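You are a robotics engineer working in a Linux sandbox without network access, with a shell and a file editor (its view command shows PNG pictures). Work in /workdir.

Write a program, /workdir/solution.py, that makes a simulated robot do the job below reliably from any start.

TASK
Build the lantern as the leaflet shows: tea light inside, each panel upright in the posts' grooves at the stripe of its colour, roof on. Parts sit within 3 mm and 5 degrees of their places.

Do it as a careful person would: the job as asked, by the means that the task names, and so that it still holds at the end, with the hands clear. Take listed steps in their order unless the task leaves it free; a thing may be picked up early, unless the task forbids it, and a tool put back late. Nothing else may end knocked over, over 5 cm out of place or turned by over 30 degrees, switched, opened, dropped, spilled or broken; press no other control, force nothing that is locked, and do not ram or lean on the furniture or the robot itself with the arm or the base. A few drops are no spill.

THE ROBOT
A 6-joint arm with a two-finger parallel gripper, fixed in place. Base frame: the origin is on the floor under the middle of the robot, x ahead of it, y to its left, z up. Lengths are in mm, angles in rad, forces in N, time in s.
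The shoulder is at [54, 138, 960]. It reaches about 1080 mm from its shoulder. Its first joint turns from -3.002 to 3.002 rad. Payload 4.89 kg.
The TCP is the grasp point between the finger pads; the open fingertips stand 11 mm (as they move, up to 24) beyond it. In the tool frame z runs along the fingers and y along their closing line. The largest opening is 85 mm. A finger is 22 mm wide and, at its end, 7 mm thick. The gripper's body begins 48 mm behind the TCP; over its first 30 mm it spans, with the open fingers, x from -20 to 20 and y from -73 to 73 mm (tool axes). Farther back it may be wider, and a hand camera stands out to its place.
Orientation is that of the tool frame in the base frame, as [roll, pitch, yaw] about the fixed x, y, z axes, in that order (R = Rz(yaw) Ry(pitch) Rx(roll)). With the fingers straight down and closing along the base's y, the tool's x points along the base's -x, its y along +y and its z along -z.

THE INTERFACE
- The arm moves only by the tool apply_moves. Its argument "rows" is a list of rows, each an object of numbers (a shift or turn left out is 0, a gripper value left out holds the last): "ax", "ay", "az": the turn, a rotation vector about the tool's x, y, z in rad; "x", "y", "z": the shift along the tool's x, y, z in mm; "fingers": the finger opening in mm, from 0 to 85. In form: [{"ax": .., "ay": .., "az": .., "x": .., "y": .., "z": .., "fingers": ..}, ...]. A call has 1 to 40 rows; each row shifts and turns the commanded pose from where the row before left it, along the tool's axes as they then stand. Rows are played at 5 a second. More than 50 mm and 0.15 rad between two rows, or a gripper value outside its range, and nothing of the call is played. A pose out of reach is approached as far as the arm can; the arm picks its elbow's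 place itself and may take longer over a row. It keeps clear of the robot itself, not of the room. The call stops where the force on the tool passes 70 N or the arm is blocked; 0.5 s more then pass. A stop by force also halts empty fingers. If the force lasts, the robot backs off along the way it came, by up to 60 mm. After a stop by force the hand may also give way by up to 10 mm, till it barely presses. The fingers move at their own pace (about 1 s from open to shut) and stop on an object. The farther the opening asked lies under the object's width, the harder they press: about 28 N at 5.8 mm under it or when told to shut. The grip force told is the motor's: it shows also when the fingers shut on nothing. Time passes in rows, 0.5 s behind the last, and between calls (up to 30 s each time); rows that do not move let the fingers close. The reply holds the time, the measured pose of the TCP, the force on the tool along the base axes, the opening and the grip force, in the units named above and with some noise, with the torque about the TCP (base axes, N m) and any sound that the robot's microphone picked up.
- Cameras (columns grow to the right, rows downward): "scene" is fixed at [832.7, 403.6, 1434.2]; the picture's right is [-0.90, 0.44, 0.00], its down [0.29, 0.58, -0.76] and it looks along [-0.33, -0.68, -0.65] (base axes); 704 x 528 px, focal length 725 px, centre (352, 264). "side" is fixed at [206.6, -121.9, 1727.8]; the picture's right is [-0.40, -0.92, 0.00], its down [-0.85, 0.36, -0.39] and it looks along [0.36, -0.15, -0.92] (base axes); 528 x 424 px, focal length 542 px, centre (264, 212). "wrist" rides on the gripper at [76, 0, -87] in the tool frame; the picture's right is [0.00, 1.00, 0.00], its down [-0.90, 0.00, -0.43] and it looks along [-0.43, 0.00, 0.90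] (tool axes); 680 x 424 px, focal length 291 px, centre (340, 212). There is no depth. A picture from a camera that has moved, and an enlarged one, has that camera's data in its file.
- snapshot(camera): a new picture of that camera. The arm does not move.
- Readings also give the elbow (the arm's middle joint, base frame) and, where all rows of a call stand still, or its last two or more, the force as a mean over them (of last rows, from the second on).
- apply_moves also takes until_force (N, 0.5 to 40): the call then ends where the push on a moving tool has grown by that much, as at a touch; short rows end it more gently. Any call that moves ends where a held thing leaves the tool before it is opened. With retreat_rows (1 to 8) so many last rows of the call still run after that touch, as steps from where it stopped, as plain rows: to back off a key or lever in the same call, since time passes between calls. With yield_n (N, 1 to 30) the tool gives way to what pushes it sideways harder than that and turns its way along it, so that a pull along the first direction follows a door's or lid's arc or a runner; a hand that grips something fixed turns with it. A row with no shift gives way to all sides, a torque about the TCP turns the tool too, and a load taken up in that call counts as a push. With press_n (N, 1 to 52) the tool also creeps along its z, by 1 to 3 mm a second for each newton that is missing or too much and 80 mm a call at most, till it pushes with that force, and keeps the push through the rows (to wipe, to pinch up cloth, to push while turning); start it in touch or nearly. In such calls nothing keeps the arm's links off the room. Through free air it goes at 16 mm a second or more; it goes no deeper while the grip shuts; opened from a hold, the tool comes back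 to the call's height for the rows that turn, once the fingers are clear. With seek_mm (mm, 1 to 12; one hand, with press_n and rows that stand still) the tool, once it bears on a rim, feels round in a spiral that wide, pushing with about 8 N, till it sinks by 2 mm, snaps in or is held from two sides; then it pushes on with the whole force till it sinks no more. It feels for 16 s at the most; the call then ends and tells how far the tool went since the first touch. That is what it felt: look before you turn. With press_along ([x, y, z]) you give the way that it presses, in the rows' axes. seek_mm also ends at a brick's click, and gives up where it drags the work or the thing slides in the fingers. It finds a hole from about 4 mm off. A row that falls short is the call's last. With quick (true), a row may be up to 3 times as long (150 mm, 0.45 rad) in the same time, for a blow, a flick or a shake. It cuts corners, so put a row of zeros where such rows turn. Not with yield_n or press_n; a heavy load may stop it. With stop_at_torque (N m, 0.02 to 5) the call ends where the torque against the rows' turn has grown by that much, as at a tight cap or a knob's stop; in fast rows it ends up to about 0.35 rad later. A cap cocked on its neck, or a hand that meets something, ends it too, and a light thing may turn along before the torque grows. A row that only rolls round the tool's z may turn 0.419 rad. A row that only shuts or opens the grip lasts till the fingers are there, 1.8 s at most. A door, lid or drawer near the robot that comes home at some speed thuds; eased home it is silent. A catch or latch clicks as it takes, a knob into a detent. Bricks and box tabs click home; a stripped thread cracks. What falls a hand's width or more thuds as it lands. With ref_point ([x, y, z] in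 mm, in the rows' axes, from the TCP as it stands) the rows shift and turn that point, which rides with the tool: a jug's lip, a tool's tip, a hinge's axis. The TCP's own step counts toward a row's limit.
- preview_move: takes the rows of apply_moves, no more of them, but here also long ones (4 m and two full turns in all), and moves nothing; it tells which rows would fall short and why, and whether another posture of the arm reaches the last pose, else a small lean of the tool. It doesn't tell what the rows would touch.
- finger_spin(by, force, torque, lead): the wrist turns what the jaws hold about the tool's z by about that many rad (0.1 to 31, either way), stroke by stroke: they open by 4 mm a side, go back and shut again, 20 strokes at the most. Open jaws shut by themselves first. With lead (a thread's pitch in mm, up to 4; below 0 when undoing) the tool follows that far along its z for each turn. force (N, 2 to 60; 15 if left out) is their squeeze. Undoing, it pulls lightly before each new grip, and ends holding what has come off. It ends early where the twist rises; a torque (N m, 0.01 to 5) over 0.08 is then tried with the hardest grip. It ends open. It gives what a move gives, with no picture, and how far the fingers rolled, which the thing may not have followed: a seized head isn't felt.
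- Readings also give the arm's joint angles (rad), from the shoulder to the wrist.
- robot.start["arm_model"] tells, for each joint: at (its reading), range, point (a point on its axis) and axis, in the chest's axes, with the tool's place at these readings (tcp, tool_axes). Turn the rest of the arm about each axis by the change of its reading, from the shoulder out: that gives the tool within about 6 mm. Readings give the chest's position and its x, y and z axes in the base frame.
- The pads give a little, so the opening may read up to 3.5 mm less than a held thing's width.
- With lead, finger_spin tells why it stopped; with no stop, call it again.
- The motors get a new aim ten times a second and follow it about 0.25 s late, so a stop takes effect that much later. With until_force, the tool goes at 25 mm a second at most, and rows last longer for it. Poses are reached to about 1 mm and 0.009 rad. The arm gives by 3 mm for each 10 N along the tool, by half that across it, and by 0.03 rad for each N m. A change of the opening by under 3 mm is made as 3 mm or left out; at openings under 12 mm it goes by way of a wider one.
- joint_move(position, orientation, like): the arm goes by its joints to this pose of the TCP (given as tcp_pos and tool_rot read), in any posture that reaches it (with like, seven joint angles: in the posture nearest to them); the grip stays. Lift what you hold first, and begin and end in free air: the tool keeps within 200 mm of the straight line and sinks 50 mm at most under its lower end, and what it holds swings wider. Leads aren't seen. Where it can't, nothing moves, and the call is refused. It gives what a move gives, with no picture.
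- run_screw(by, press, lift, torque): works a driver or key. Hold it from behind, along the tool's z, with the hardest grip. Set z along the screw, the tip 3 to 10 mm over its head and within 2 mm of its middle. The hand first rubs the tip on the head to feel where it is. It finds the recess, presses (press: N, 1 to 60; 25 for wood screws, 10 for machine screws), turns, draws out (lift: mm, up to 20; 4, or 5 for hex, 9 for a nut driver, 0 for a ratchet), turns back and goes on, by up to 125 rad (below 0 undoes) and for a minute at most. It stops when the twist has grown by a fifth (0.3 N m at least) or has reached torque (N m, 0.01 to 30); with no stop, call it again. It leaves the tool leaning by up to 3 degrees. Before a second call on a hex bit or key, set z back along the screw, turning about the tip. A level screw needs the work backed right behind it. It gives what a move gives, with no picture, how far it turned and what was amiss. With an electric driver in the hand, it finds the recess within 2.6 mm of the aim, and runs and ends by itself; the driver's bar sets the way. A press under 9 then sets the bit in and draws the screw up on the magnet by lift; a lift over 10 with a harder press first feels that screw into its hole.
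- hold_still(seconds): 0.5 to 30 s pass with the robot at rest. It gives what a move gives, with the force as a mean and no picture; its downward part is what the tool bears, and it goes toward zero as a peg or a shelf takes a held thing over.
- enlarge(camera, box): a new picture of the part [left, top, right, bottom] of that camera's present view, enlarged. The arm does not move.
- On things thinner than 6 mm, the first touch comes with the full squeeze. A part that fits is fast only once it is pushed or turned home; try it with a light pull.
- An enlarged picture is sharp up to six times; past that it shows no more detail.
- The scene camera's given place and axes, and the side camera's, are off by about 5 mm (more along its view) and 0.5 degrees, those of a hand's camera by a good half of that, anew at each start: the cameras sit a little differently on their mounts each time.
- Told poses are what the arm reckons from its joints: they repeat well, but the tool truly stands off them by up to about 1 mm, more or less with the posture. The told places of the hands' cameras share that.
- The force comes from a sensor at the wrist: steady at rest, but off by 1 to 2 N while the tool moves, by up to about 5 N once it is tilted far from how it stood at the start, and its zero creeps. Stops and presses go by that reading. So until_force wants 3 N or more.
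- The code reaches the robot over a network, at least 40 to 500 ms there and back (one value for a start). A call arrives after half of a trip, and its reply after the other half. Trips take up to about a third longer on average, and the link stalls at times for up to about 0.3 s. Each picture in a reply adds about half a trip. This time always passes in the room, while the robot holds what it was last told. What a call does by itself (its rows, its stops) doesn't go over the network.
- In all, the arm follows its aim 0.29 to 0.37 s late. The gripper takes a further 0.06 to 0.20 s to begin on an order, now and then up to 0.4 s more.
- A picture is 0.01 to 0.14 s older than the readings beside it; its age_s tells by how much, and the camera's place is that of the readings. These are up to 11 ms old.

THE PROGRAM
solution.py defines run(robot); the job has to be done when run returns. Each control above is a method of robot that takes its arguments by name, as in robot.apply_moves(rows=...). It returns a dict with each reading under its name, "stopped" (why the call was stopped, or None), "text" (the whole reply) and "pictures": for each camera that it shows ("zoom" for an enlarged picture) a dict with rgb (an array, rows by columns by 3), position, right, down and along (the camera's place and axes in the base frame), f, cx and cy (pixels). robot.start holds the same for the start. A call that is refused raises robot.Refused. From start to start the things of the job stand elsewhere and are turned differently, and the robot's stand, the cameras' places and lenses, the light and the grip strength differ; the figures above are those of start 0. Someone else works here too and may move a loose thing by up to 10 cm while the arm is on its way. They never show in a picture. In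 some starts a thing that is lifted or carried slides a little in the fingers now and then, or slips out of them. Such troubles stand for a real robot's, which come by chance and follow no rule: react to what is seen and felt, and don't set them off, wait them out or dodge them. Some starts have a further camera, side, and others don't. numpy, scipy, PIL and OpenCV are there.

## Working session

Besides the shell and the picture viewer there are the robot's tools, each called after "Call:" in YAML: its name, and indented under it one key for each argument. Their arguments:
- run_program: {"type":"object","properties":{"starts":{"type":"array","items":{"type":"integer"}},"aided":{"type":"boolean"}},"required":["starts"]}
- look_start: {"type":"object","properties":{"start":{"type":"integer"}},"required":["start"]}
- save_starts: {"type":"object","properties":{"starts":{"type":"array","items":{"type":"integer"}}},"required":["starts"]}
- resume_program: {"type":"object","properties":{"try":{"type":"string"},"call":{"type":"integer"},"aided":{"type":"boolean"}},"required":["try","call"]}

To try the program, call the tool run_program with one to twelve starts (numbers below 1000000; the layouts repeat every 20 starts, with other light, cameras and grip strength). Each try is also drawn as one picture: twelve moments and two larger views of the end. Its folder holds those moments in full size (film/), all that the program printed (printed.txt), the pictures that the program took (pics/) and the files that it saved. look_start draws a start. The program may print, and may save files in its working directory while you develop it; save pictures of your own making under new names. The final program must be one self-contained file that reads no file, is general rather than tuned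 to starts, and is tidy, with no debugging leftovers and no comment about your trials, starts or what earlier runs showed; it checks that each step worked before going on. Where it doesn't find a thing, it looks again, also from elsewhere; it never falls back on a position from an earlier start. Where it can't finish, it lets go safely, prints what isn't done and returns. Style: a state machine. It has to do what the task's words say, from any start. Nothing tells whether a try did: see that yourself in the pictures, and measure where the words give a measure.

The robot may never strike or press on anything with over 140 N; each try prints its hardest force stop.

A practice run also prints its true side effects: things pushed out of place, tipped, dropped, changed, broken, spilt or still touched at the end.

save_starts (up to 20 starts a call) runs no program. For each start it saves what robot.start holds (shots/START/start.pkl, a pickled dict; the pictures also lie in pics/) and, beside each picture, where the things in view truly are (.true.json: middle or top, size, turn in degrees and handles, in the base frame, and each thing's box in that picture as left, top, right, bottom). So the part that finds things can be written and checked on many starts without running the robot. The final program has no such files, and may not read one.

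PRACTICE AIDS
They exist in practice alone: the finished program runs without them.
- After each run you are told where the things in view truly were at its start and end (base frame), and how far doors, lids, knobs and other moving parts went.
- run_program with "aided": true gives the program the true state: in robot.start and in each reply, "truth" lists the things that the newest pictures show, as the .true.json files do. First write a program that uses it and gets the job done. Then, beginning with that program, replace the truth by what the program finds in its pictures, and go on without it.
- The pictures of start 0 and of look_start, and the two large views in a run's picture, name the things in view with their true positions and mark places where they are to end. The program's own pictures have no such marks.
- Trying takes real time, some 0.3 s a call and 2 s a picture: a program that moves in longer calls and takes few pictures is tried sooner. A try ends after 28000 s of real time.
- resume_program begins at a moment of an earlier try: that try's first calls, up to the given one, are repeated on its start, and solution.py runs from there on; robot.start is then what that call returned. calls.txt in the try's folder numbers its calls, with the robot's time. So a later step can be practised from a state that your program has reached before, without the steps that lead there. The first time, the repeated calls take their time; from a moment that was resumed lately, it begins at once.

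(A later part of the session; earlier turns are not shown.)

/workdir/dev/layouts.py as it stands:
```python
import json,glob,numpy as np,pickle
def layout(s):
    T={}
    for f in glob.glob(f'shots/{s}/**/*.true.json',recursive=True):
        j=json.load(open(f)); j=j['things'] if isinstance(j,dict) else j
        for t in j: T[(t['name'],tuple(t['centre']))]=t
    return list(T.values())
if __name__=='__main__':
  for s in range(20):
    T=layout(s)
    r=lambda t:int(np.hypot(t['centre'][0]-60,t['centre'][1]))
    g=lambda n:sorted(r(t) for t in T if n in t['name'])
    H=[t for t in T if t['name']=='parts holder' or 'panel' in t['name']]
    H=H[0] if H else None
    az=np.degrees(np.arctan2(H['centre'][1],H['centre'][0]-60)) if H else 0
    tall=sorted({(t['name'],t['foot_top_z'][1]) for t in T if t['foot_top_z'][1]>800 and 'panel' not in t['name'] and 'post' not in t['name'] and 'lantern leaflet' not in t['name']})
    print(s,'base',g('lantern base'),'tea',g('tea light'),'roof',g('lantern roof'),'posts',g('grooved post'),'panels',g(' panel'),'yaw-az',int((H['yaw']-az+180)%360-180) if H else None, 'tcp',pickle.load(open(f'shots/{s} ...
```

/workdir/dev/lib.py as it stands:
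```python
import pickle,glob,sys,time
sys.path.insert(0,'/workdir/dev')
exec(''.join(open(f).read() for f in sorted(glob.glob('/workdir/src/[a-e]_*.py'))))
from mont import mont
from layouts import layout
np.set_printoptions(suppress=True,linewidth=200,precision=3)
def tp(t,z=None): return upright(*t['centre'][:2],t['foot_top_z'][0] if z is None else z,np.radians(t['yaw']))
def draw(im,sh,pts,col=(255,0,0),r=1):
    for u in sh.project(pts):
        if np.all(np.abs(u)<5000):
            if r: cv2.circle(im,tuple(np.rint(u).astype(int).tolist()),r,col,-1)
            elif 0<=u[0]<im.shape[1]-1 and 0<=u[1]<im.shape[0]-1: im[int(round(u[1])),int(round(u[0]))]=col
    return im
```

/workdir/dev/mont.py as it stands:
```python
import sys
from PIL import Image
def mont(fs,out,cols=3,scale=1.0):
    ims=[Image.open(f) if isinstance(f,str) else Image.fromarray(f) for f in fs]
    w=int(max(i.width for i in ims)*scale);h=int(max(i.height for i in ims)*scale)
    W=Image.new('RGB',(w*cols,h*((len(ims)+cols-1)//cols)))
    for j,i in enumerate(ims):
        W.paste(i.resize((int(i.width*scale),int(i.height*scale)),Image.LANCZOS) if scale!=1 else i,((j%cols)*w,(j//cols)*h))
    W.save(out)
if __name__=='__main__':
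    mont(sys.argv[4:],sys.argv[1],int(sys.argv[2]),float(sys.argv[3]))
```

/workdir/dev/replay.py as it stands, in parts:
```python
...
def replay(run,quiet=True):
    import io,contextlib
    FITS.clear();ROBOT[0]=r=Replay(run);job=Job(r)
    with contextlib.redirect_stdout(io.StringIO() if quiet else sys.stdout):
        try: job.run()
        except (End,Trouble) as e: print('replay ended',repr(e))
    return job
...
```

View /workdir/pics/a.png

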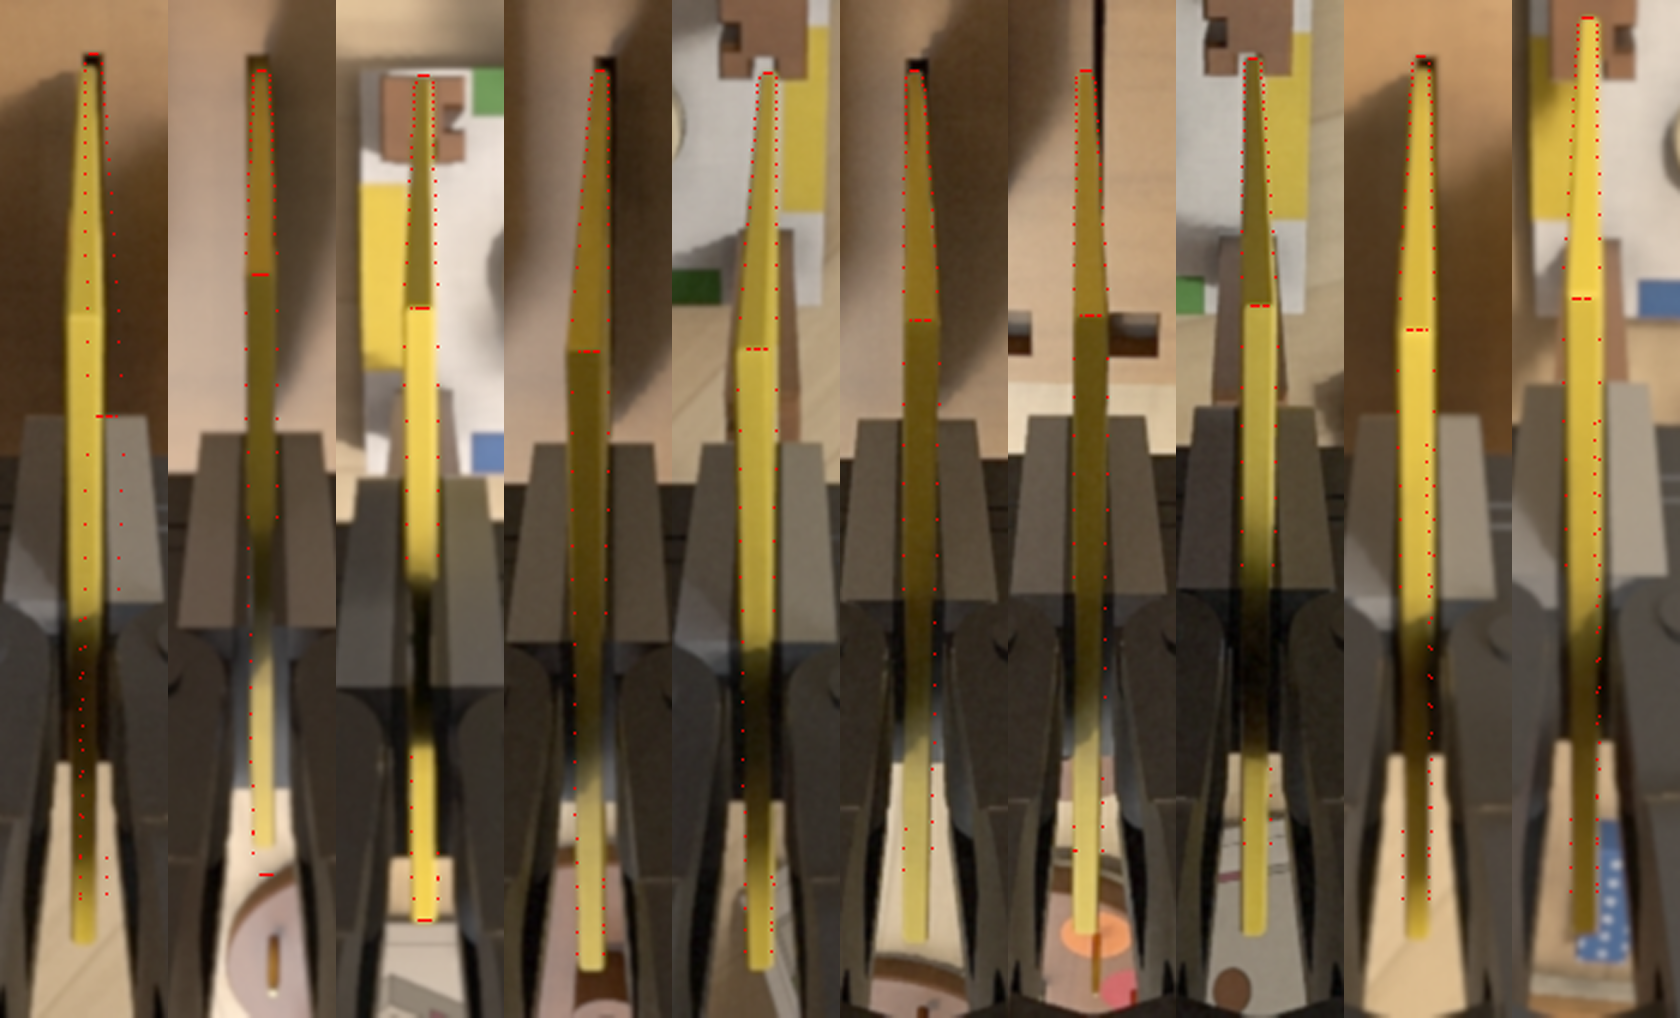

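```bash
cd /workdir; sed -n '/approach yellow/,$p' runs/012_start3/out.txt | grep -v "choose\|carry\|align\|release\|insert\|grasp" | cut -c1-130 | head -32; grep "grooves\|^check\|^part" runs/012_start3/out.txt| cut -c1-130; sed -n '/approach post/,$p' runs/012_start1/out.txt | grep -v "choose\|carry\|align\|release\|insert\|grasp" | cut -c1-130 | sed -n '14,42p'
```

```text
 185.0 approach yellow panel
holder 0.822429906542056
part 0.7906976744186046 [ 785.713 -219.104  742.507] 0.03489877236287557
width 2.7 20.7 [ 0.219 -0.063 96.643]
   held lifted 0.86 [ 0.23 -0.06  0.  ] [ 0.     0.002 -0.   ] 2.7 
   held top 0.87 [ 0.09 -0.03 -0.58] [ 0.001 -0.002 -0.   ] 2.7 
   held across 0.92 [0.1  0.04 0.24] [ 0.001 -0.003 -0.001] 2.7 
   rough 0.87 [ 0.48 -0.18  0.13] [-0.002 -0.001 -0.   ]
   held over 0.95 [ 0.37  0.03 -0.07] [-0.001  0.001 -0.002] 2.7 
lantern 0.87 [-0.5  -0.18  0.67]
over [  0.58  -0.25 118.07]
   [166] STOP stopped in row 11: touch [0.1, 0.0, 0.7] 2.7
in False [  1.63  -0.44 107.37] [0.1, 0.0, 0.7]
TROUBLE the part does not go in
 213.5 recover yellow panel
   rough 0.89 [-0.05 -0.15  0.05] [-0.001  0.    -0.001]
   held over 0.97 [ 0.52  0.05 -0.05] [-0.001  0.005 -0.   ] 2.7 
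lantern 0.88 [-0.03  0.21 -0.11]
over [ -0.03   0.05 118.15]
   [173] STOP stopped in row 13: touch [0.3, 0.3, -0.3] 2.7
in False [  1.22  -0.22 107.23] [0.3, 0.3, -0.3]
TROUBLE the part does not go in
 220.2 recover yellow panel
   rough 0.83 [-0.2   0.15 -0.13] [0.001 0.002 0.001]
   held over 0.76 [-1.64 -0.12  0.02] [ 0.004 -0.085 -0.003] 2.7 
lantern 0.87 [ 0.14 -0.26 -0.02]
over [  0.97   0.21 118.04]
   [180] STOP stopped in row 14: touch [-0.2, 0.8, -0.1] 2.7
in False [  2.37   0.16 105.94] [-0.2, 0.8, -0.1]
TROUBLE the part does not go in
part 0.8762886597938144 [ 430.762 -379.642  734.777] 0.0
check 0.859375 [ 0.37 -0.33 -0.58] [0. 0. 0.]
grooves [0.58, 0.83, 0.61, 0.45]
part 0.8571428571428571 [ 945.866 -242.481  742.399] 0.0037614196888399844
grooves [0.86, 0.66, 0.42, 0.62]
check 0.8846153846153846 [-0.03 -0.01 -0.24] [-0.006  0.005  0.001]
grooves [0.7, 0.48, 0.3, 0.56]
part 0.8205128205128205 [ 908.278 -208.974  742.435] 0.003129741199530802
grooves [0.69, 0.5, 0.28, 0.5]
check 0.7435897435897436 [ 0.02 -0.04 -0.25] [0.005 0.001 0.007]
grooves [0.34, 0.62, 0.62, 0.5]
part 0.6625 [ 870.772 -175.442  742.39 ] 0.0030880822191429965
grooves [0.47, 0.56, 0.39, 0.36]
check 0.5568181818181818 [ 0.01 -0.06 -0.19] [-0.002 -0.003  1.575]
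grooves [0.7, 0.44, 0.27, 0.45]
part 0.7875 [ 833.563 -142.501  742.309] 0.0030819959118275285
grooves [0.45, 0.31, 0.25, 0.38]
check 0.625 [-0.01 -0.05 -0.25] [ 0.    -0.003 -0.01 ]
part 0.7906976744186046 [ 785.713 -219.104  742.507] 0.03489877236287557
in False [-0.11 -0.55 13.5 ] [-0.2, -0.2, 0.5]
TROUBLE the part does not go in
  99.7 recover post
   rough 0.98 [-0.01 -0.1   0.52] [-0.001 -0.004  0.   ]
   held over 0.86 [-0.17 -0.06  0.13] [-0.     0.002 -0.   ] 18.0 
lantern 0.95 [-0.18  0.15  0.05]
over [-0.13 -0.16 23.92]
   [69] STOP stopped in row 6: touch [-0.4, -0.3, 0.6] 18.0
in False [-0.53  0.02 13.22] [-0.4, -0.3, 0.6]
TROUBLE the part does not go in
 106.9 recover post
   rough 0.97 [ 0.06 -0.06 -0.01] [-0.001 -0.001  0.   ]
   held over 0.85 [ 0.09  0.01 -0.01] [-0.001  0.    -0.001] 18.0 
lantern 0.95 [ 0.19 -0.23  0.1 ]
over [ 0.43  0.78 24.73]
in True [ 1.05 -0.05 -1.56] [-0.3, -0.8, 0.0]
grooves [0.25, 0.44, 0.33, 0.22]
check 0.45454545454545453 [ 0.01  0.05 -0.09] [-0.011 -0.008  1.553]
 118.2 approach post
holder 0.782312925170068
grooves [0.61, 0.41, 0.28, 0.45]
part 0.7160493827160493 [731.85  -94.392 742.083] 0.002350253495252402
width 18.0 44.8 [  0.203   0.1   111.52 ]
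   held lifted 0.75 [-1.58 -0.09  0.64] [ 0.001 -0.011  0.   ] 18.0 
   held top 0.91 [-0.06 -0.06  0.39] [0.001 0.013 0.   ] 18.0 
   held across 0.95 [-0.26 -0.    0.23] [-0.001 -0.001  0.   ] 18.0 
   rough 0.98 [-0.08 -0.01  0.23] [ 0.002  0.001 -0.001]
   held over 0.81 [ 0.28 -0.01 -0.25] [-0.001  0.     0.001] 18.0 
lantern 0.88 [ 0.63  0.78 -0.23]
```

```bash
cd /workdir; python3 - <<'E'
exec(open('/workdir/dev/replay.py').read().split("if __name__")[0])
ims=[]
for run,cs in(('012_start1',(46,59,60,73)),('012_start3',(99,100,101,102,103,104,105,106,107,108,109,110,111,112,113,114,115,116,117,118,119,120,121,122))):
    st,log=pickle.load(open(f'runs/{run}/log.pkl','rb'))
    print([(i,kw['box'][2]-kw['box'][0]) for i,(k,kw,r) in enumerate(log,1) if k=='enlarge' and 40<i<130])
def pic(run,i):
    st,log=pickle.load(open(f'runs/{run}/log.pkl','rb'));return (255*(log[i-1][2]['pictures']['zoom']['rgb']/255)**.7).astype(np.uint8)
import builtins
pickle.dump(None,open('/tmp/x','wb'))
mont([pic('012_start1',i) for i in (45,57,58,59)],'pics/a.png',2)
E
```

```text
[(43, 154), (46, 123), (51, 346), (53, 344), (55, 344), (57, 344), (58, 114), (59, 162), (60, 255), (64, 344), (65, 113), (66, 161), (67, 257), (71, 345), (72, 114), (73, 162), (74, 255), (79, 124), (82, 124), (87, 344), (89, 340), (91, 343), (93, 342), (94, 113), (95, 162), (96, 292), (100, 343), (101, 114), (102, 162), (103, 298), (107, 343), (108, 113), (109, 161), (110, 298)]
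[(45, 164), (48, 140), (53, 449), (55, 451), (57, 449), (59, 449), (60, 113), (61, 113), (62, 254), (67, 143), (70, 135), (75, 409), (77, 413), (79, 409), (81, 408), (82, 113), (83, 146), (84, 315), (89, 136), (92, 127), (97, 365), (99, 371), (101, 368), (103, 365), (104, 113), (105, 171), (106, 439), (111, 129), (114, 127), (119, 363), (121, 365), (123, 365), (125, 364), (126, 113), (127, 171), (128, 443)]Traceback (most recent call last):
  File "<stdin>", line 10, in <module>
  File "<stdin>", line 7, in pic
KeyError: 'zoom'
```

View /workdir/pics/a.png

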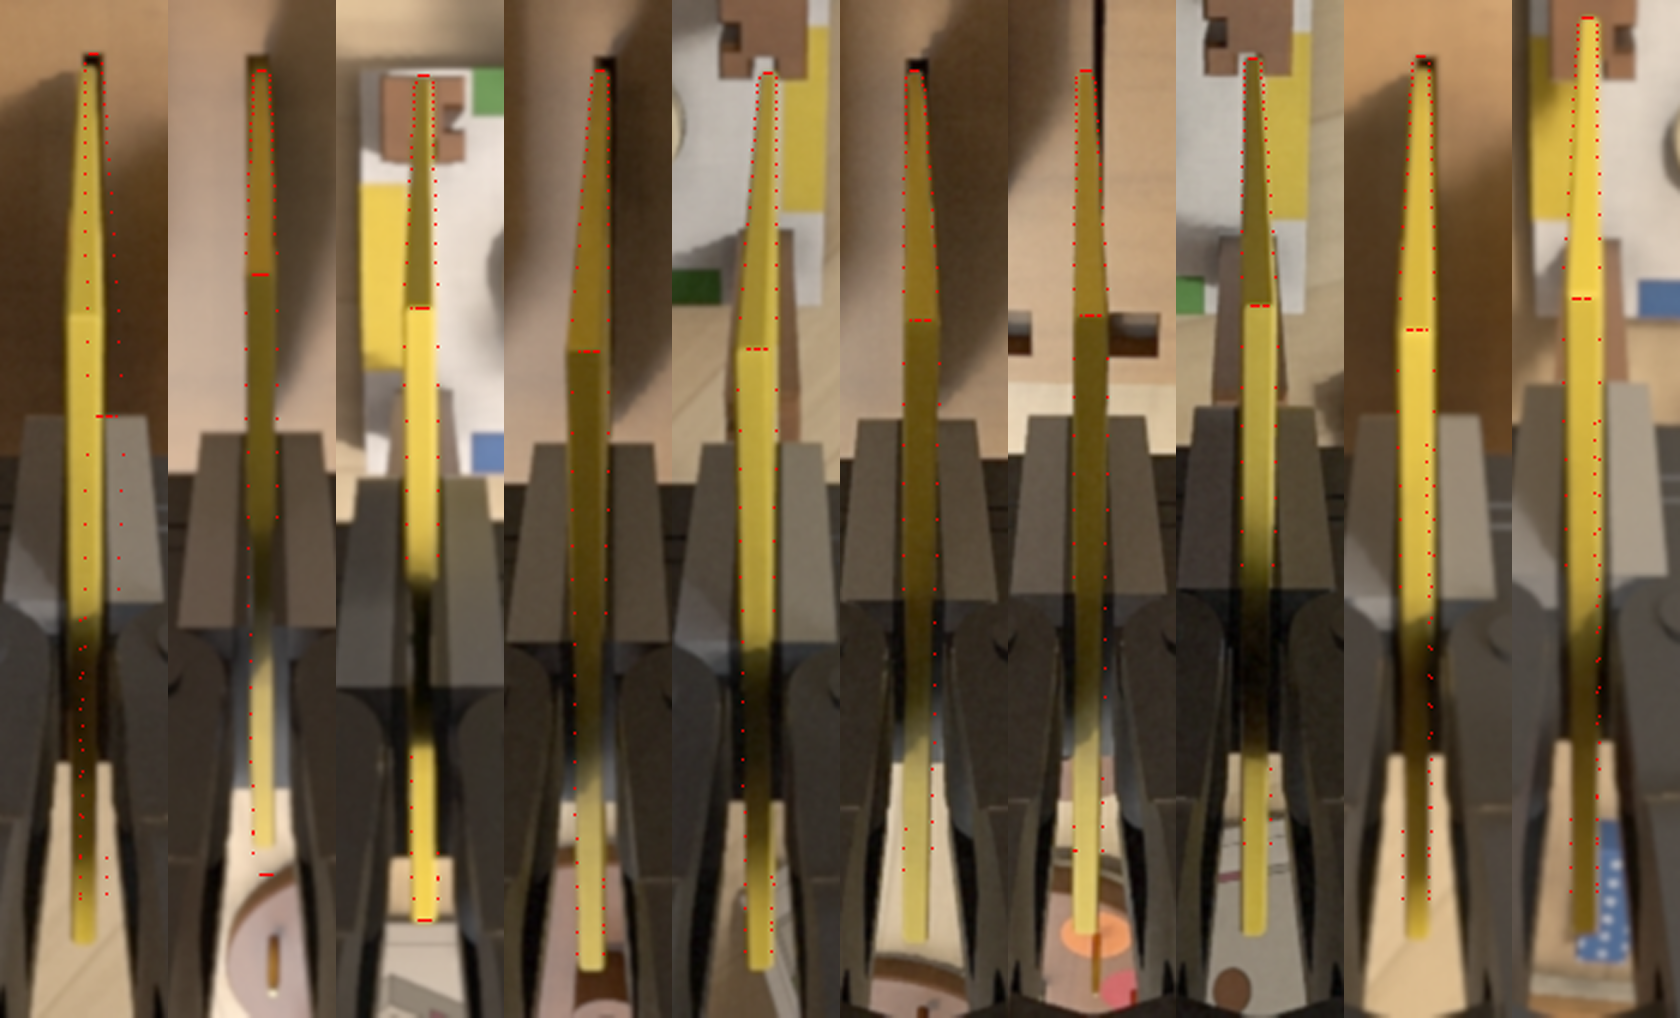

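```bash
cd /workdir; python3 - <<'E'
exec(open('/workdir/dev/lib.py').read())
st,log=pickle.load(open('runs/012_start1/log.pkl','rb'))
def pic(i): return (255*(log[i-1][2]['pictures']['zoom']['rgb']/255)**.7).astype(np.uint8)
mont([pic(i) for i in (46,58,59,79)],'pics/a.png',2)
E
```

```text
(no output)
```

View /workdir/pics/a.png

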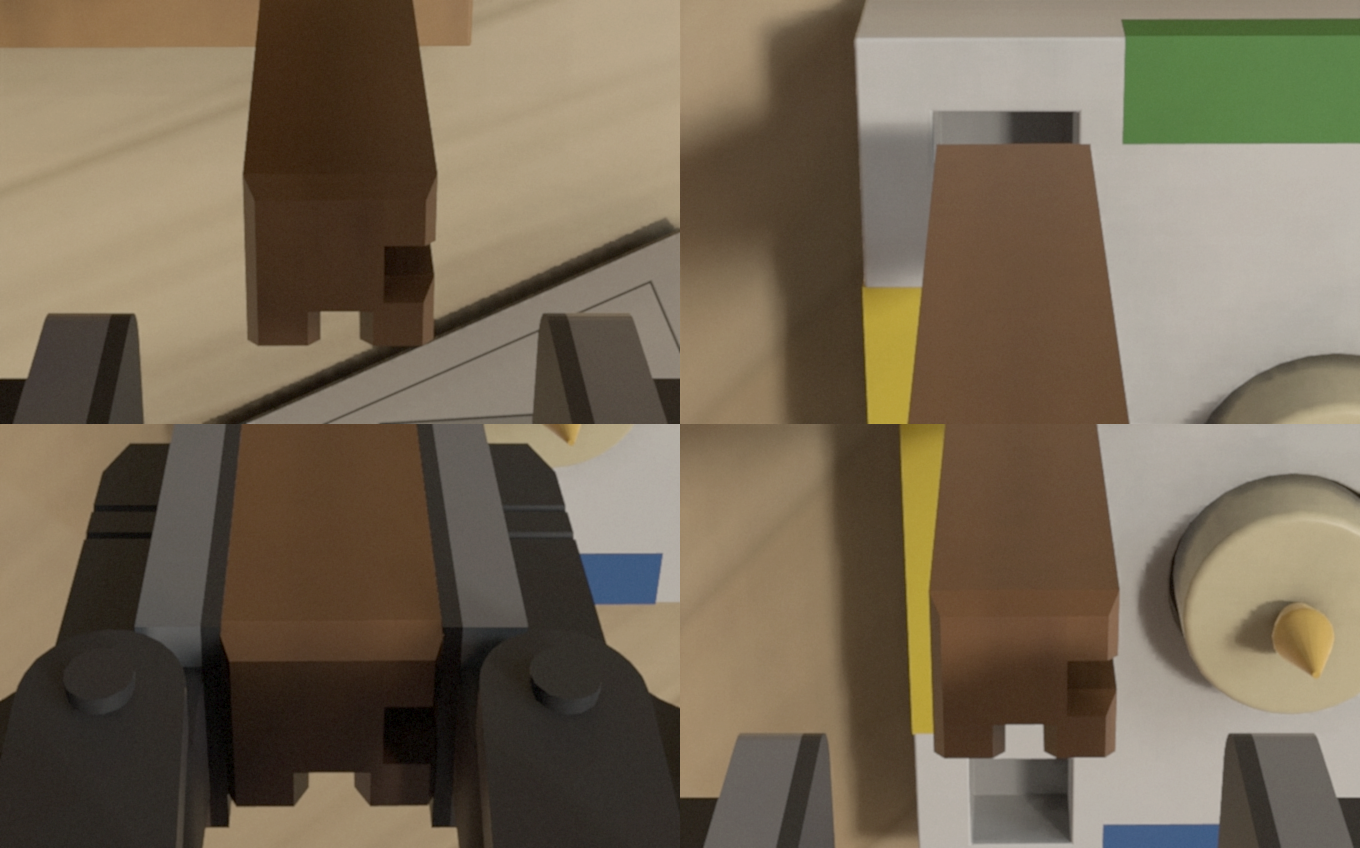

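```bash
cd /workdir && ls && wc -l src/*.py dev/*.py && cat build.sh && cat src/a_geometry.py src/b_vision.py
```

```text
build.sh
dev
dump.py
dump.txt
dump2.py
pics
runs
shots
solution.py
src
start0
   90 src/a_geometry.py
  307 src/b_vision.py
   91 src/c_parts.py
  174 src/d_arm.py
  414 src/e_job.py
   41 dev/c1.py
    7 dev/calls.py
   31 dev/h1.py
   21 dev/h2.py
   27 dev/hook.py
   17 dev/layouts.py
   13 dev/lib.py
   52 dev/m1.py
   57 dev/m2.py
   20 dev/m3.py
   37 dev/m4.py
   23 dev/m5.py
   11 dev/mont.py
   39 dev/replay.py
   15 dev/s1.py
    8 dev/strips.py
   26 dev/x1.py
   23 dev/x2.py
   18 dev/x3.py
   16 dev/x4.py
   32 dev/x5.py
   29 dev/x6.py
   16 dev/x7.py
   53 dev/xlib.py
 1708 total
#!/bin/bash
cd /workdir; cat src/[a-z]_*.py > solution.py
[ "$1" = final ] || cat dev/hook.py >> solution.py
python3 -c "import ast;ast.parse(open('solution.py').read())" && wc -l solution.py
"""Builds the lantern: tea light, four grooved posts, four panels, roof.

Parts are found by colour patterns and measured by fitting their edges in
pictures of the hand camera. Poses are 4 x 4 matrices, in mm and rad.
"""
from functools import cached_property
from itertools import product
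from typing import NamedTuple

import cv2
import numpy as np
from scipy.optimize import linear_sum_assignment
from scipy.spatial.transform import Rotation

QUARTER = np.pi / 2
UP = np.array([0.0, 0.0, 1.0])


# ---------------------------------------------------------------- poses

def frame(position=(0, 0, 0), turn=(0, 0, 0)):
    """The pose (or poses) with this position and rotation vector."""
    position, turn = np.broadcast_arrays(np.array(position, float), np.array(turn, float))
    pose = np.zeros(position.shape[:-1] + (4, 4))
    pose[..., :3, :3] = Rotation.from_rotvec(turn.copy()).as_matrix()
    pose[..., :3, 3] = position
    pose[..., 3, 3] = 1
    return pose


def from_axes(position, axes):
    pose = frame(position)
    pose[:3, :3] = Rotation.from_matrix(np.transpose(axes)).as_matrix()
    return pose


def upright(x=0, y=0, z=0, yaw=0):
    return frame((x, y, z), (0, 0, yaw))


def inverse(pose):
    return np.linalg.inv(pose)


def place(pose, points):
    return np.asarray(points, float) @ pose[:3, :3].T + pose[:3, 3]


def origin(pose):
    return pose[:3, 3].copy()


def turn_of(pose):
    return Rotation.from_matrix(pose[:3, :3]).as_rotvec()


def yaw_of(pose):
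    return np.arctan2(pose[1, 0], pose[0, 0])


def lean_of(pose):
    return np.arccos(np.clip(pose[2, 2], -1, 1))


def lifted(pose, height):
    return frame((0, 0, height)) @ pose


def length(vector):
    return float(np.linalg.norm(vector))


def gap(one, other):
    """The distance and the angle between two poses."""
    return length(origin(one) - origin(other)), length(turn_of(inverse(one) @ other))


def grid(*axes):
    return np.array(list(product(*map(np.atleast_1d, axes))), float)


def circle(radius, z, count=12):
    angles = np.linspace(0, 2 * np.pi, count, endpoint=False)
    return np.c_[radius * np.cos(angles), radius * np.sin(angles), np.full(count, z)]


def fourfold(points):
    return np.concatenate([place(upright(yaw=k * QUARTER), points) for k in range(4)])


# ---------------------------------------------------------------- pictures

class Shot:
    """A picture with its camera; mount corrects the camera's told pose."""

    def __init__(self, picture, mount=np.eye(4), wood=None):
        self.told = from_axes(picture["position"], [picture[k] for k in ("right", "down", "along")])
        self.eye = self.told @ mount
        self.focal = picture["f"]
        self.centre = np.array([picture["cx"], picture["cy"]]) - 0.5
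        self.rgb = cv2.GaussianBlur(picture["rgb"].astype(np.float32), (0, 0), 0.8)
        self.size = np.array(self.rgb.shape[1::-1])
        self.wood = wood
        self.covers = []

    def project(self, points, eye=None):
        local = place(inverse(self.eye if eye is None else eye), points)
        return local[..., :2] / np.maximum(local[..., 2:], 1) * self.focal + self.centre

    def scale(self, points):
        """Pixels for each mm at these points."""
        return self.focal / np.maximum(place(inverse(self.eye), points)[..., 2], 1)

    def sees(self, points, solids=()):
        """Which points are in the picture and behind no box, given as (pose, half sizes)."""
        pixels = self.project(points)
        seen = np.all((pixels > 4) & (pixels < self.size - 5), axis=1)
        for pose, half in [*solids, *self.covers]:
            start = place(inverse(pose), points)
            ray = place(inverse(pose), origin(self.eye)) - start + 1e-9
            low, high = (-np.array(half) - start) / ray, (np.array(half) - start) / ray
            enter, leave = np.minimum(low, high).max(1), np.maximum(low, high).min(1)
            seen &= (leave < np.maximum(enter, 0)) | (enter > 1)
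        return seen

    def normals(self, points, tangents):
        along = self.project(points + 0.1 * tangents) - self.project(points)
        along /= np.linalg.norm(along, axis=-1, keepdims=True) + 1e-12
        return along[..., ::-1] * [1, -1]

    def edges_near(self, pixels, normals, reach):
        """For each pixel, the offset along its normal to the likeliest edge, or nan."""
        span = np.ceil(reach.max()) + 2
        steps = np.arange(-span, span + 0.1, 0.5)
        line = pixels[:, None] + normals[:, None] * steps[:, None]
        along = (normals[:, ::-1] * [1, -1])[:, None]
        profile = np.mean([sample(self.rgb, line + k * along) for k in (-3, -1.5, 0, 1.5, 3)], axis=0)
        slope = np.linalg.norm(profile[:, 4:] - profile[:, :-4], axis=2)
        left, middle, right, steps = slope[:, :-2], slope[:, 1:-1], slope[:, 2:], steps[3:-3]
        nearness = steps / reach[:, None]
        merit = middle / (middle + 12) * np.exp(-1.2 * nearness ** 2)
        merit *= (middle >= left) & (middle > right) & (middle > 4) & (abs(nearness) <= 1)
        best = np.arange(len(pixels)), merit.argmax(1)
        bend = np.minimum(left[best] - 2 * middle[best] + right[best], -1e-6)
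        offset = steps[best[1]] + 0.25 * (left[best] - right[best]) / bend
        return np.where(merit[best] > 0, offset, np.nan)

    def edge_maps(self, reach):
        """For each of eight normals, how surely such an edge lies within reach pixels."""
        gx, gy = (cv2.Sobel(20 * np.sqrt(self.rgb + 6), -1, *order, scale=0.125) for order in ((1, 0), (0, 1)))
        xx, xy, yy = (gx * gx).sum(2), (gx * gy).sum(2), (gy * gy).sum(2)
        power = xx + yy + 1e-6
        kernel = cv2.getStructuringElement(cv2.MORPH_ELLIPSE, (2 * round(reach) + 1,) * 2)
        maps = []
        for angle in np.arange(8) * np.pi / 4:
            match = ramp(((xx - yy) * np.cos(angle) + 2 * xy * np.sin(angle)) / power, 0.6, 0.85)
            near = cv2.dilate((match * power / (power + 16)).astype(np.float32), kernel)
            maps.append(cv2.GaussianBlur(near, (0, 0), 0.5 + 0.5 * reach))
        return maps

    @cached_property
    def chroma(self):
        red, green, blue = np.moveaxis(np.log(self.rgb + 6), 2, 0)
        return np.dstack([green - red, blue - green])

    def wood_chroma(self):
        """The commonest light, warm tint: the table, as this camera renders it."""
        tints = self.chroma[self.rgb.mean(2) > 90]
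        tint = np.array([-0.17, -0.3])
        for radius in (0.14, 0.08, 0.04):
            near = tints[np.linalg.norm(tints - tint, axis=1) < radius]
            tint = np.median(near, axis=0) if len(near) > 500 else tint
        return tint

    @cached_property
    def colours(self):
        """For each colour's name, how much each pixel has that colour (0 to 1)."""
        wood = self.wood_chroma() if self.wood is None else self.wood
        a, b = np.moveaxis(self.chroma - wood.astype(np.float32), 2, 0)
        light = self.rgb.mean(2)
        return {
            "yellow": ramp(b, -0.25, -0.45) * ramp(abs(a + 0.05), 0.26, 0.18) * ramp(light, 25, 40),
            "green": ramp(a - 0.3 * b, 0.25, 0.4) * ramp(a, 0.15, 0.25) * ramp(a - b, 0.2, 0.35),
            "blue": ramp(b, 0.36, 0.48) * ramp(a, 0.0, 0.12) * ramp(light, 14, 22),
            "pink": ramp(b - a, 0.3, 0.45) * ramp(a, -0.12, -0.25) * ramp(light, 25, 40),
            "white": ramp(np.hypot(a - 0.12, b - 0.24), 0.17, 0.1) * ramp(light, 55, 85),
            "brown": ramp(a, -0.07, -0.14) * ramp(b - a, 0.42, 0.3) * ramp(b - a, -0.25, -0.12),
            "cream": ramp(a - 0.4 * b, 0.015, 0.045) * ramp(abs(b), 0.2, 0.12) * ramp(light, 55, 85),
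            "flame": ramp(b, -0.08, -0.25) * ramp(abs(a + 0.07), 0.25, 0.15) * ramp(light, 40, 60),
        }

    def share(self, colour, points, solids=()):
        """The share of the visible points that have this colour; nan if few are visible."""
        seen = self.sees(points, solids)
        if seen.mean() < 0.25:
            return np.nan
        return float(sample(self.colours[colour], self.project(points[seen])[None]).mean())


def ramp(values, zero, one):
    return np.clip((values - zero) / (one - zero), 0, 1)


def sample(image, pixels):
    return cv2.remap(image, pixels.astype(np.float32), None, cv2.INTER_LINEAR)


# ---------------------------------------------------------------- searching by colour

def search(shot, pattern, level, middle, radius, yaws, cell=3.0, count=3):
    """The best (score, pose) of a pattern that stands at this level, near middle.

    A pattern is a list of patches (colours, inside, outside): one of the colours
    shows at the points inside and not at the points outside.
    """
    pad = int(max(np.linalg.norm(np.vstack(patch[1:])[:, :2], axis=1).max() for patch in pattern) / cell) + 2
    half = int(radius / cell)
    side = 2 * half + 1
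    steps = np.arange(-half - pad, half + pad + 1) * cell
    floor = np.dstack(np.meshgrid(middle[0] + steps, middle[1] + steps, level, indexing="ij"))
    layers = {}

    def mean_over(colour, points):
        total = np.zeros((side, side), np.float32)
        for (i, j), z in zip(np.rint(points[:, :2] / cell).astype(int) + pad, points[:, 2].round()):
            if (colour, z) not in layers:
                layers[colour, z] = sample(shot.colours[colour], shot.project(floor + z * UP))
            total += layers[colour, z][i:i + side, j:j + side]
        return total / max(len(points), 1)

    scores = np.zeros((len(yaws), side, side), np.float32)
    for score, yaw in zip(scores, yaws):
        turned = upright(yaw=yaw)
        for colours, inside, outside in pattern:
            contrast = [mean_over(c, place(turned, inside)) - mean_over(c, place(turned, outside)) for c in colours]
            score += np.max(contrast, axis=0).clip(0) / len(pattern)
    found = []
    for _ in range(count):
        k, i, j = np.unravel_index(scores.argmax(), scores.shape)
        found.append((float(scores[k, i, j]), upright(*floor[i + pad, j + pad], yaws[k])))
        near = int(24 / cell)
        scores[:, max(i - near, 0):i + near + 1, max(j - near, 0):j + near + 1] = 0
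    return found


# ---------------------------------------------------------------- measuring by edges

def lines(corners, spacing, closed=False):
    """Edge samples (point, tangent) along a chain of corners."""
    corners = np.array(corners, float)
    edges = []
    for start, end in zip(corners, np.roll(corners, -1, axis=0) if closed else corners[1:]):
        count = max(2, round(length(end - start) / spacing))
        edges += [(start + (end - start) * (k + 1) / (count + 1), (end - start) / length(end - start))
                  for k in range(count)]
    return np.array(edges)


def ring(radius, z, count):
    points = circle(radius, z, count)
    return np.stack([points, np.cross(UP, points) / radius], axis=1)


def moved(pose, edges):
    return np.stack([place(pose, edges[:, 0]), edges[:, 1] @ pose[:3, :3].T], axis=1)


def all_round(edges):
    return np.concatenate([moved(upright(yaw=k * QUARTER), edges) for k in range(4)])


def carried(pose, solids):
    return [(pose @ box, half) for box, half in solids]


def adjust(views, model, spread, reaches):
    """Finds the unknowns that lay a model's edges on the pictures' edges.

    views holds (shot, visible); model(unknowns) gives the edges and each shot's
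    camera pose; spread is how large each unknown is likely to be. Returns the
    unknowns and the share of the visible edges that the pictures bear out.
    """
    spread = np.array(spread, float)
    free = np.flatnonzero(spread)
    unknowns = np.zeros(len(spread))
    views = [(k, shot, seen) for k, (shot, seen) in enumerate(views) if seen.any()]
    if sum(seen.sum() for _, _, seen in views) < 12:
        return unknowns, 0.0

    def pixels(values):
        edges, eyes = model(values)
        return [shot.project(edges[seen, 0], eyes[k]) for k, shot, seen in views]

    for reach in reaches:
        edges, start = model(unknowns)[0], pixels(unknowns)
        normals = [shot.normals(edges[seen, 0], edges[seen, 1]) for _, shot, seen in views]
        scales = [shot.scale(edges[seen, 0]) for _, shot, seen in views]
        offsets = np.concatenate([view[1].edges_near(at, normal, np.maximum(reach * scale, 1.5))
                                  for view, at, normal, scale in zip(views, start, normals, scales)])
        start, normals, scales = map(np.concatenate, (start, normals, scales))
        found = ~np.isnan(offsets)
        nudges = np.diag(spread)[free] * 1e-3
        slopes = np.array([((np.concatenate(pixels(unknowns + nudge)) - start) * normals).sum(1) * 1e3
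                           for nudge in nudges]).T[found]
        noise, width = (1 + 0.25 * scales)[found], np.maximum(0.3 * reach * scales, 0.5)[found]
        step, misfit = np.zeros(len(free)), offsets[found]
        for _ in range(5):
            weighted = slopes.T / (1 + (misfit / width) ** 2) / noise ** 2
            step = np.linalg.solve(weighted @ slopes + np.eye(len(free)),
                                   weighted @ offsets[found] - unknowns[free] / spread[free])
            misfit = offsets[found] - slopes @ step
        unknowns[free] += step * spread[free]
    return unknowns, float(np.sum(abs(misfit) < 0.6 + 0.12 * scales[found]) / len(found))


def fit(shots, shape, guess, spread, reaches, solids=(), pivot=None):
    """Refines a pose by shifts and turns in the pivot's axes; returns (quality, pose)."""
    pivot = guess if pivot is None else pivot
    local = inverse(pivot) @ guess
    solids = [*solids, *carried(guess, shape.solids)]
    views = [(shot, shot.sees(place(guess, shape.edges[:, 0]), solids)) for shot in shots]

    def pose(unknowns):
        return pivot @ frame(unknowns[:3], unknowns[3:]) @ local

    def model(unknowns):
        return moved(pose(unknowns), shape.edges), [shot.eye for shot in shots]

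    unknowns, quality = adjust(views, model, spread, reaches)
    return quality, pose(unknowns)


def sweep(shot, shape, guess, offsets, step, solids=(), pivot=None, count=1):
    """The poses, of those at these offsets (about step mm apart), whose edges match best."""
    pivot = guess if pivot is None else pivot
    edges = shape.edges[shot.sees(place(guess, shape.edges[:, 0]), [*solids, *carried(guess, shape.solids)])]
    if len(edges) < 12:
        return [guess]
    edges = edges[::len(edges) // 150 + 1]
    nx, ny = shot.normals(*moved(guess, edges).transpose(1, 0, 2)).T
    kinds = np.rint(np.arctan2(ny, nx) * 8 / np.pi).astype(int) % 8
    maps = shot.edge_maps(0.5 * step * np.median(shot.scale(place(guess, edges[:, 0]))))
    poses = pivot @ frame(offsets[:, :3], offsets[:, 3:]) @ inverse(pivot) @ guess
    scores = []
    for batch in np.array_split(poses, len(poses) // 2000 + 1):
        points = edges[:, 0] @ batch[:, :3, :3].transpose(0, 2, 1) + batch[:, None, :3, 3]
        pixels = shot.project(points)
        scores.append(sum(sample(maps[kind], pixels[:, kinds == kind]).sum(1) for kind in set(kinds)))
    best = []
    for pose in poses[np.argsort(-np.concatenate(scores))[:300]]:
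        if all(abs(place(pose - other, edges[:, 0])).max() > 2.5 * step for other in best) and len(best) < count:
            best.append(pose)
    return best


def trace_strip(shot, colour, corners, poses, costs):
    """The best of these poses for a plate that shows edge-on, as a strip down the picture.

    corners are the plate's corners at the strip's top end, at its bend and at its bottom end.
    """
    known = place(poses[costs.argmin()], corners)
    (columns, rows), scales = shot.project(known).T, shot.scale(known)
    steps = np.arange(shot.size[1])
    middle = np.c_[np.interp(steps, rows, columns), steps]
    scale = np.interp(steps, rows, scales)

    def beside(image, offset):
        return sample(image, (middle + np.c_[offset * scale, 0 * scale])[None])[0]

    tone = np.log(shot.rgb + 12)
    centre = np.mean([beside(tone, offset) for offset in (-0.5, 0, 0.5)], axis=0)
    ridge = np.min([np.linalg.norm(beside(tone, side) - centre, axis=1) for side in (-2.6, 2.6)], axis=0)
    inside = 0.65 * beside(shot.colours[colour], 0) + 0.35 * ramp(ridge, 0.08, 0.2)
    covered = np.cumsum((inside - 0.3) / scale)
    jump = np.linalg.norm(np.roll(centre, 2, axis=0) - np.roll(centre, -2, axis=0), axis=1)
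    jump = jump / (jump + 0.1)
    top, bend, bottom = shot.project(corners @ poses[:, :3, :3].transpose(0, 2, 1) + poses[:, None, :3, 3])[..., 1].T
    scores = np.interp(bottom, steps, covered) - np.interp(top, steps, covered) - costs
    scores += sum(2.5 * np.interp(row, steps[3:-3], jump[3:-3], 0, 0) for row in (top, bend, bottom))
    return poses[scores.argmax()]


def measure(shot, shape, guess, slack, solids=(), rise=0.7):
    """The (quality, pose) of an upright thing within slack mm of the guess."""
    steps = np.linspace(-slack, slack, 17)
    size = np.linalg.norm(shape.edges[:, 0, :2], axis=1).max()
    turning = len(shape.yaws) > 1
    offsets = grid(steps, steps, 0, 0, 0, steps / size if turning else 0)
    spread = (3, 3, rise, 0, 0, 0.05 * turning)
    return best_of(fit([shot], shape, start, spread, (1 + slack / 8, 1.5, 1, 0.7, 0.5), solids)
                   for start in sweep(shot, shape, guess, offsets, slack / 8, solids, count=2))


def best_of(rated):
    return max(rated, key=lambda item: item[0])
```

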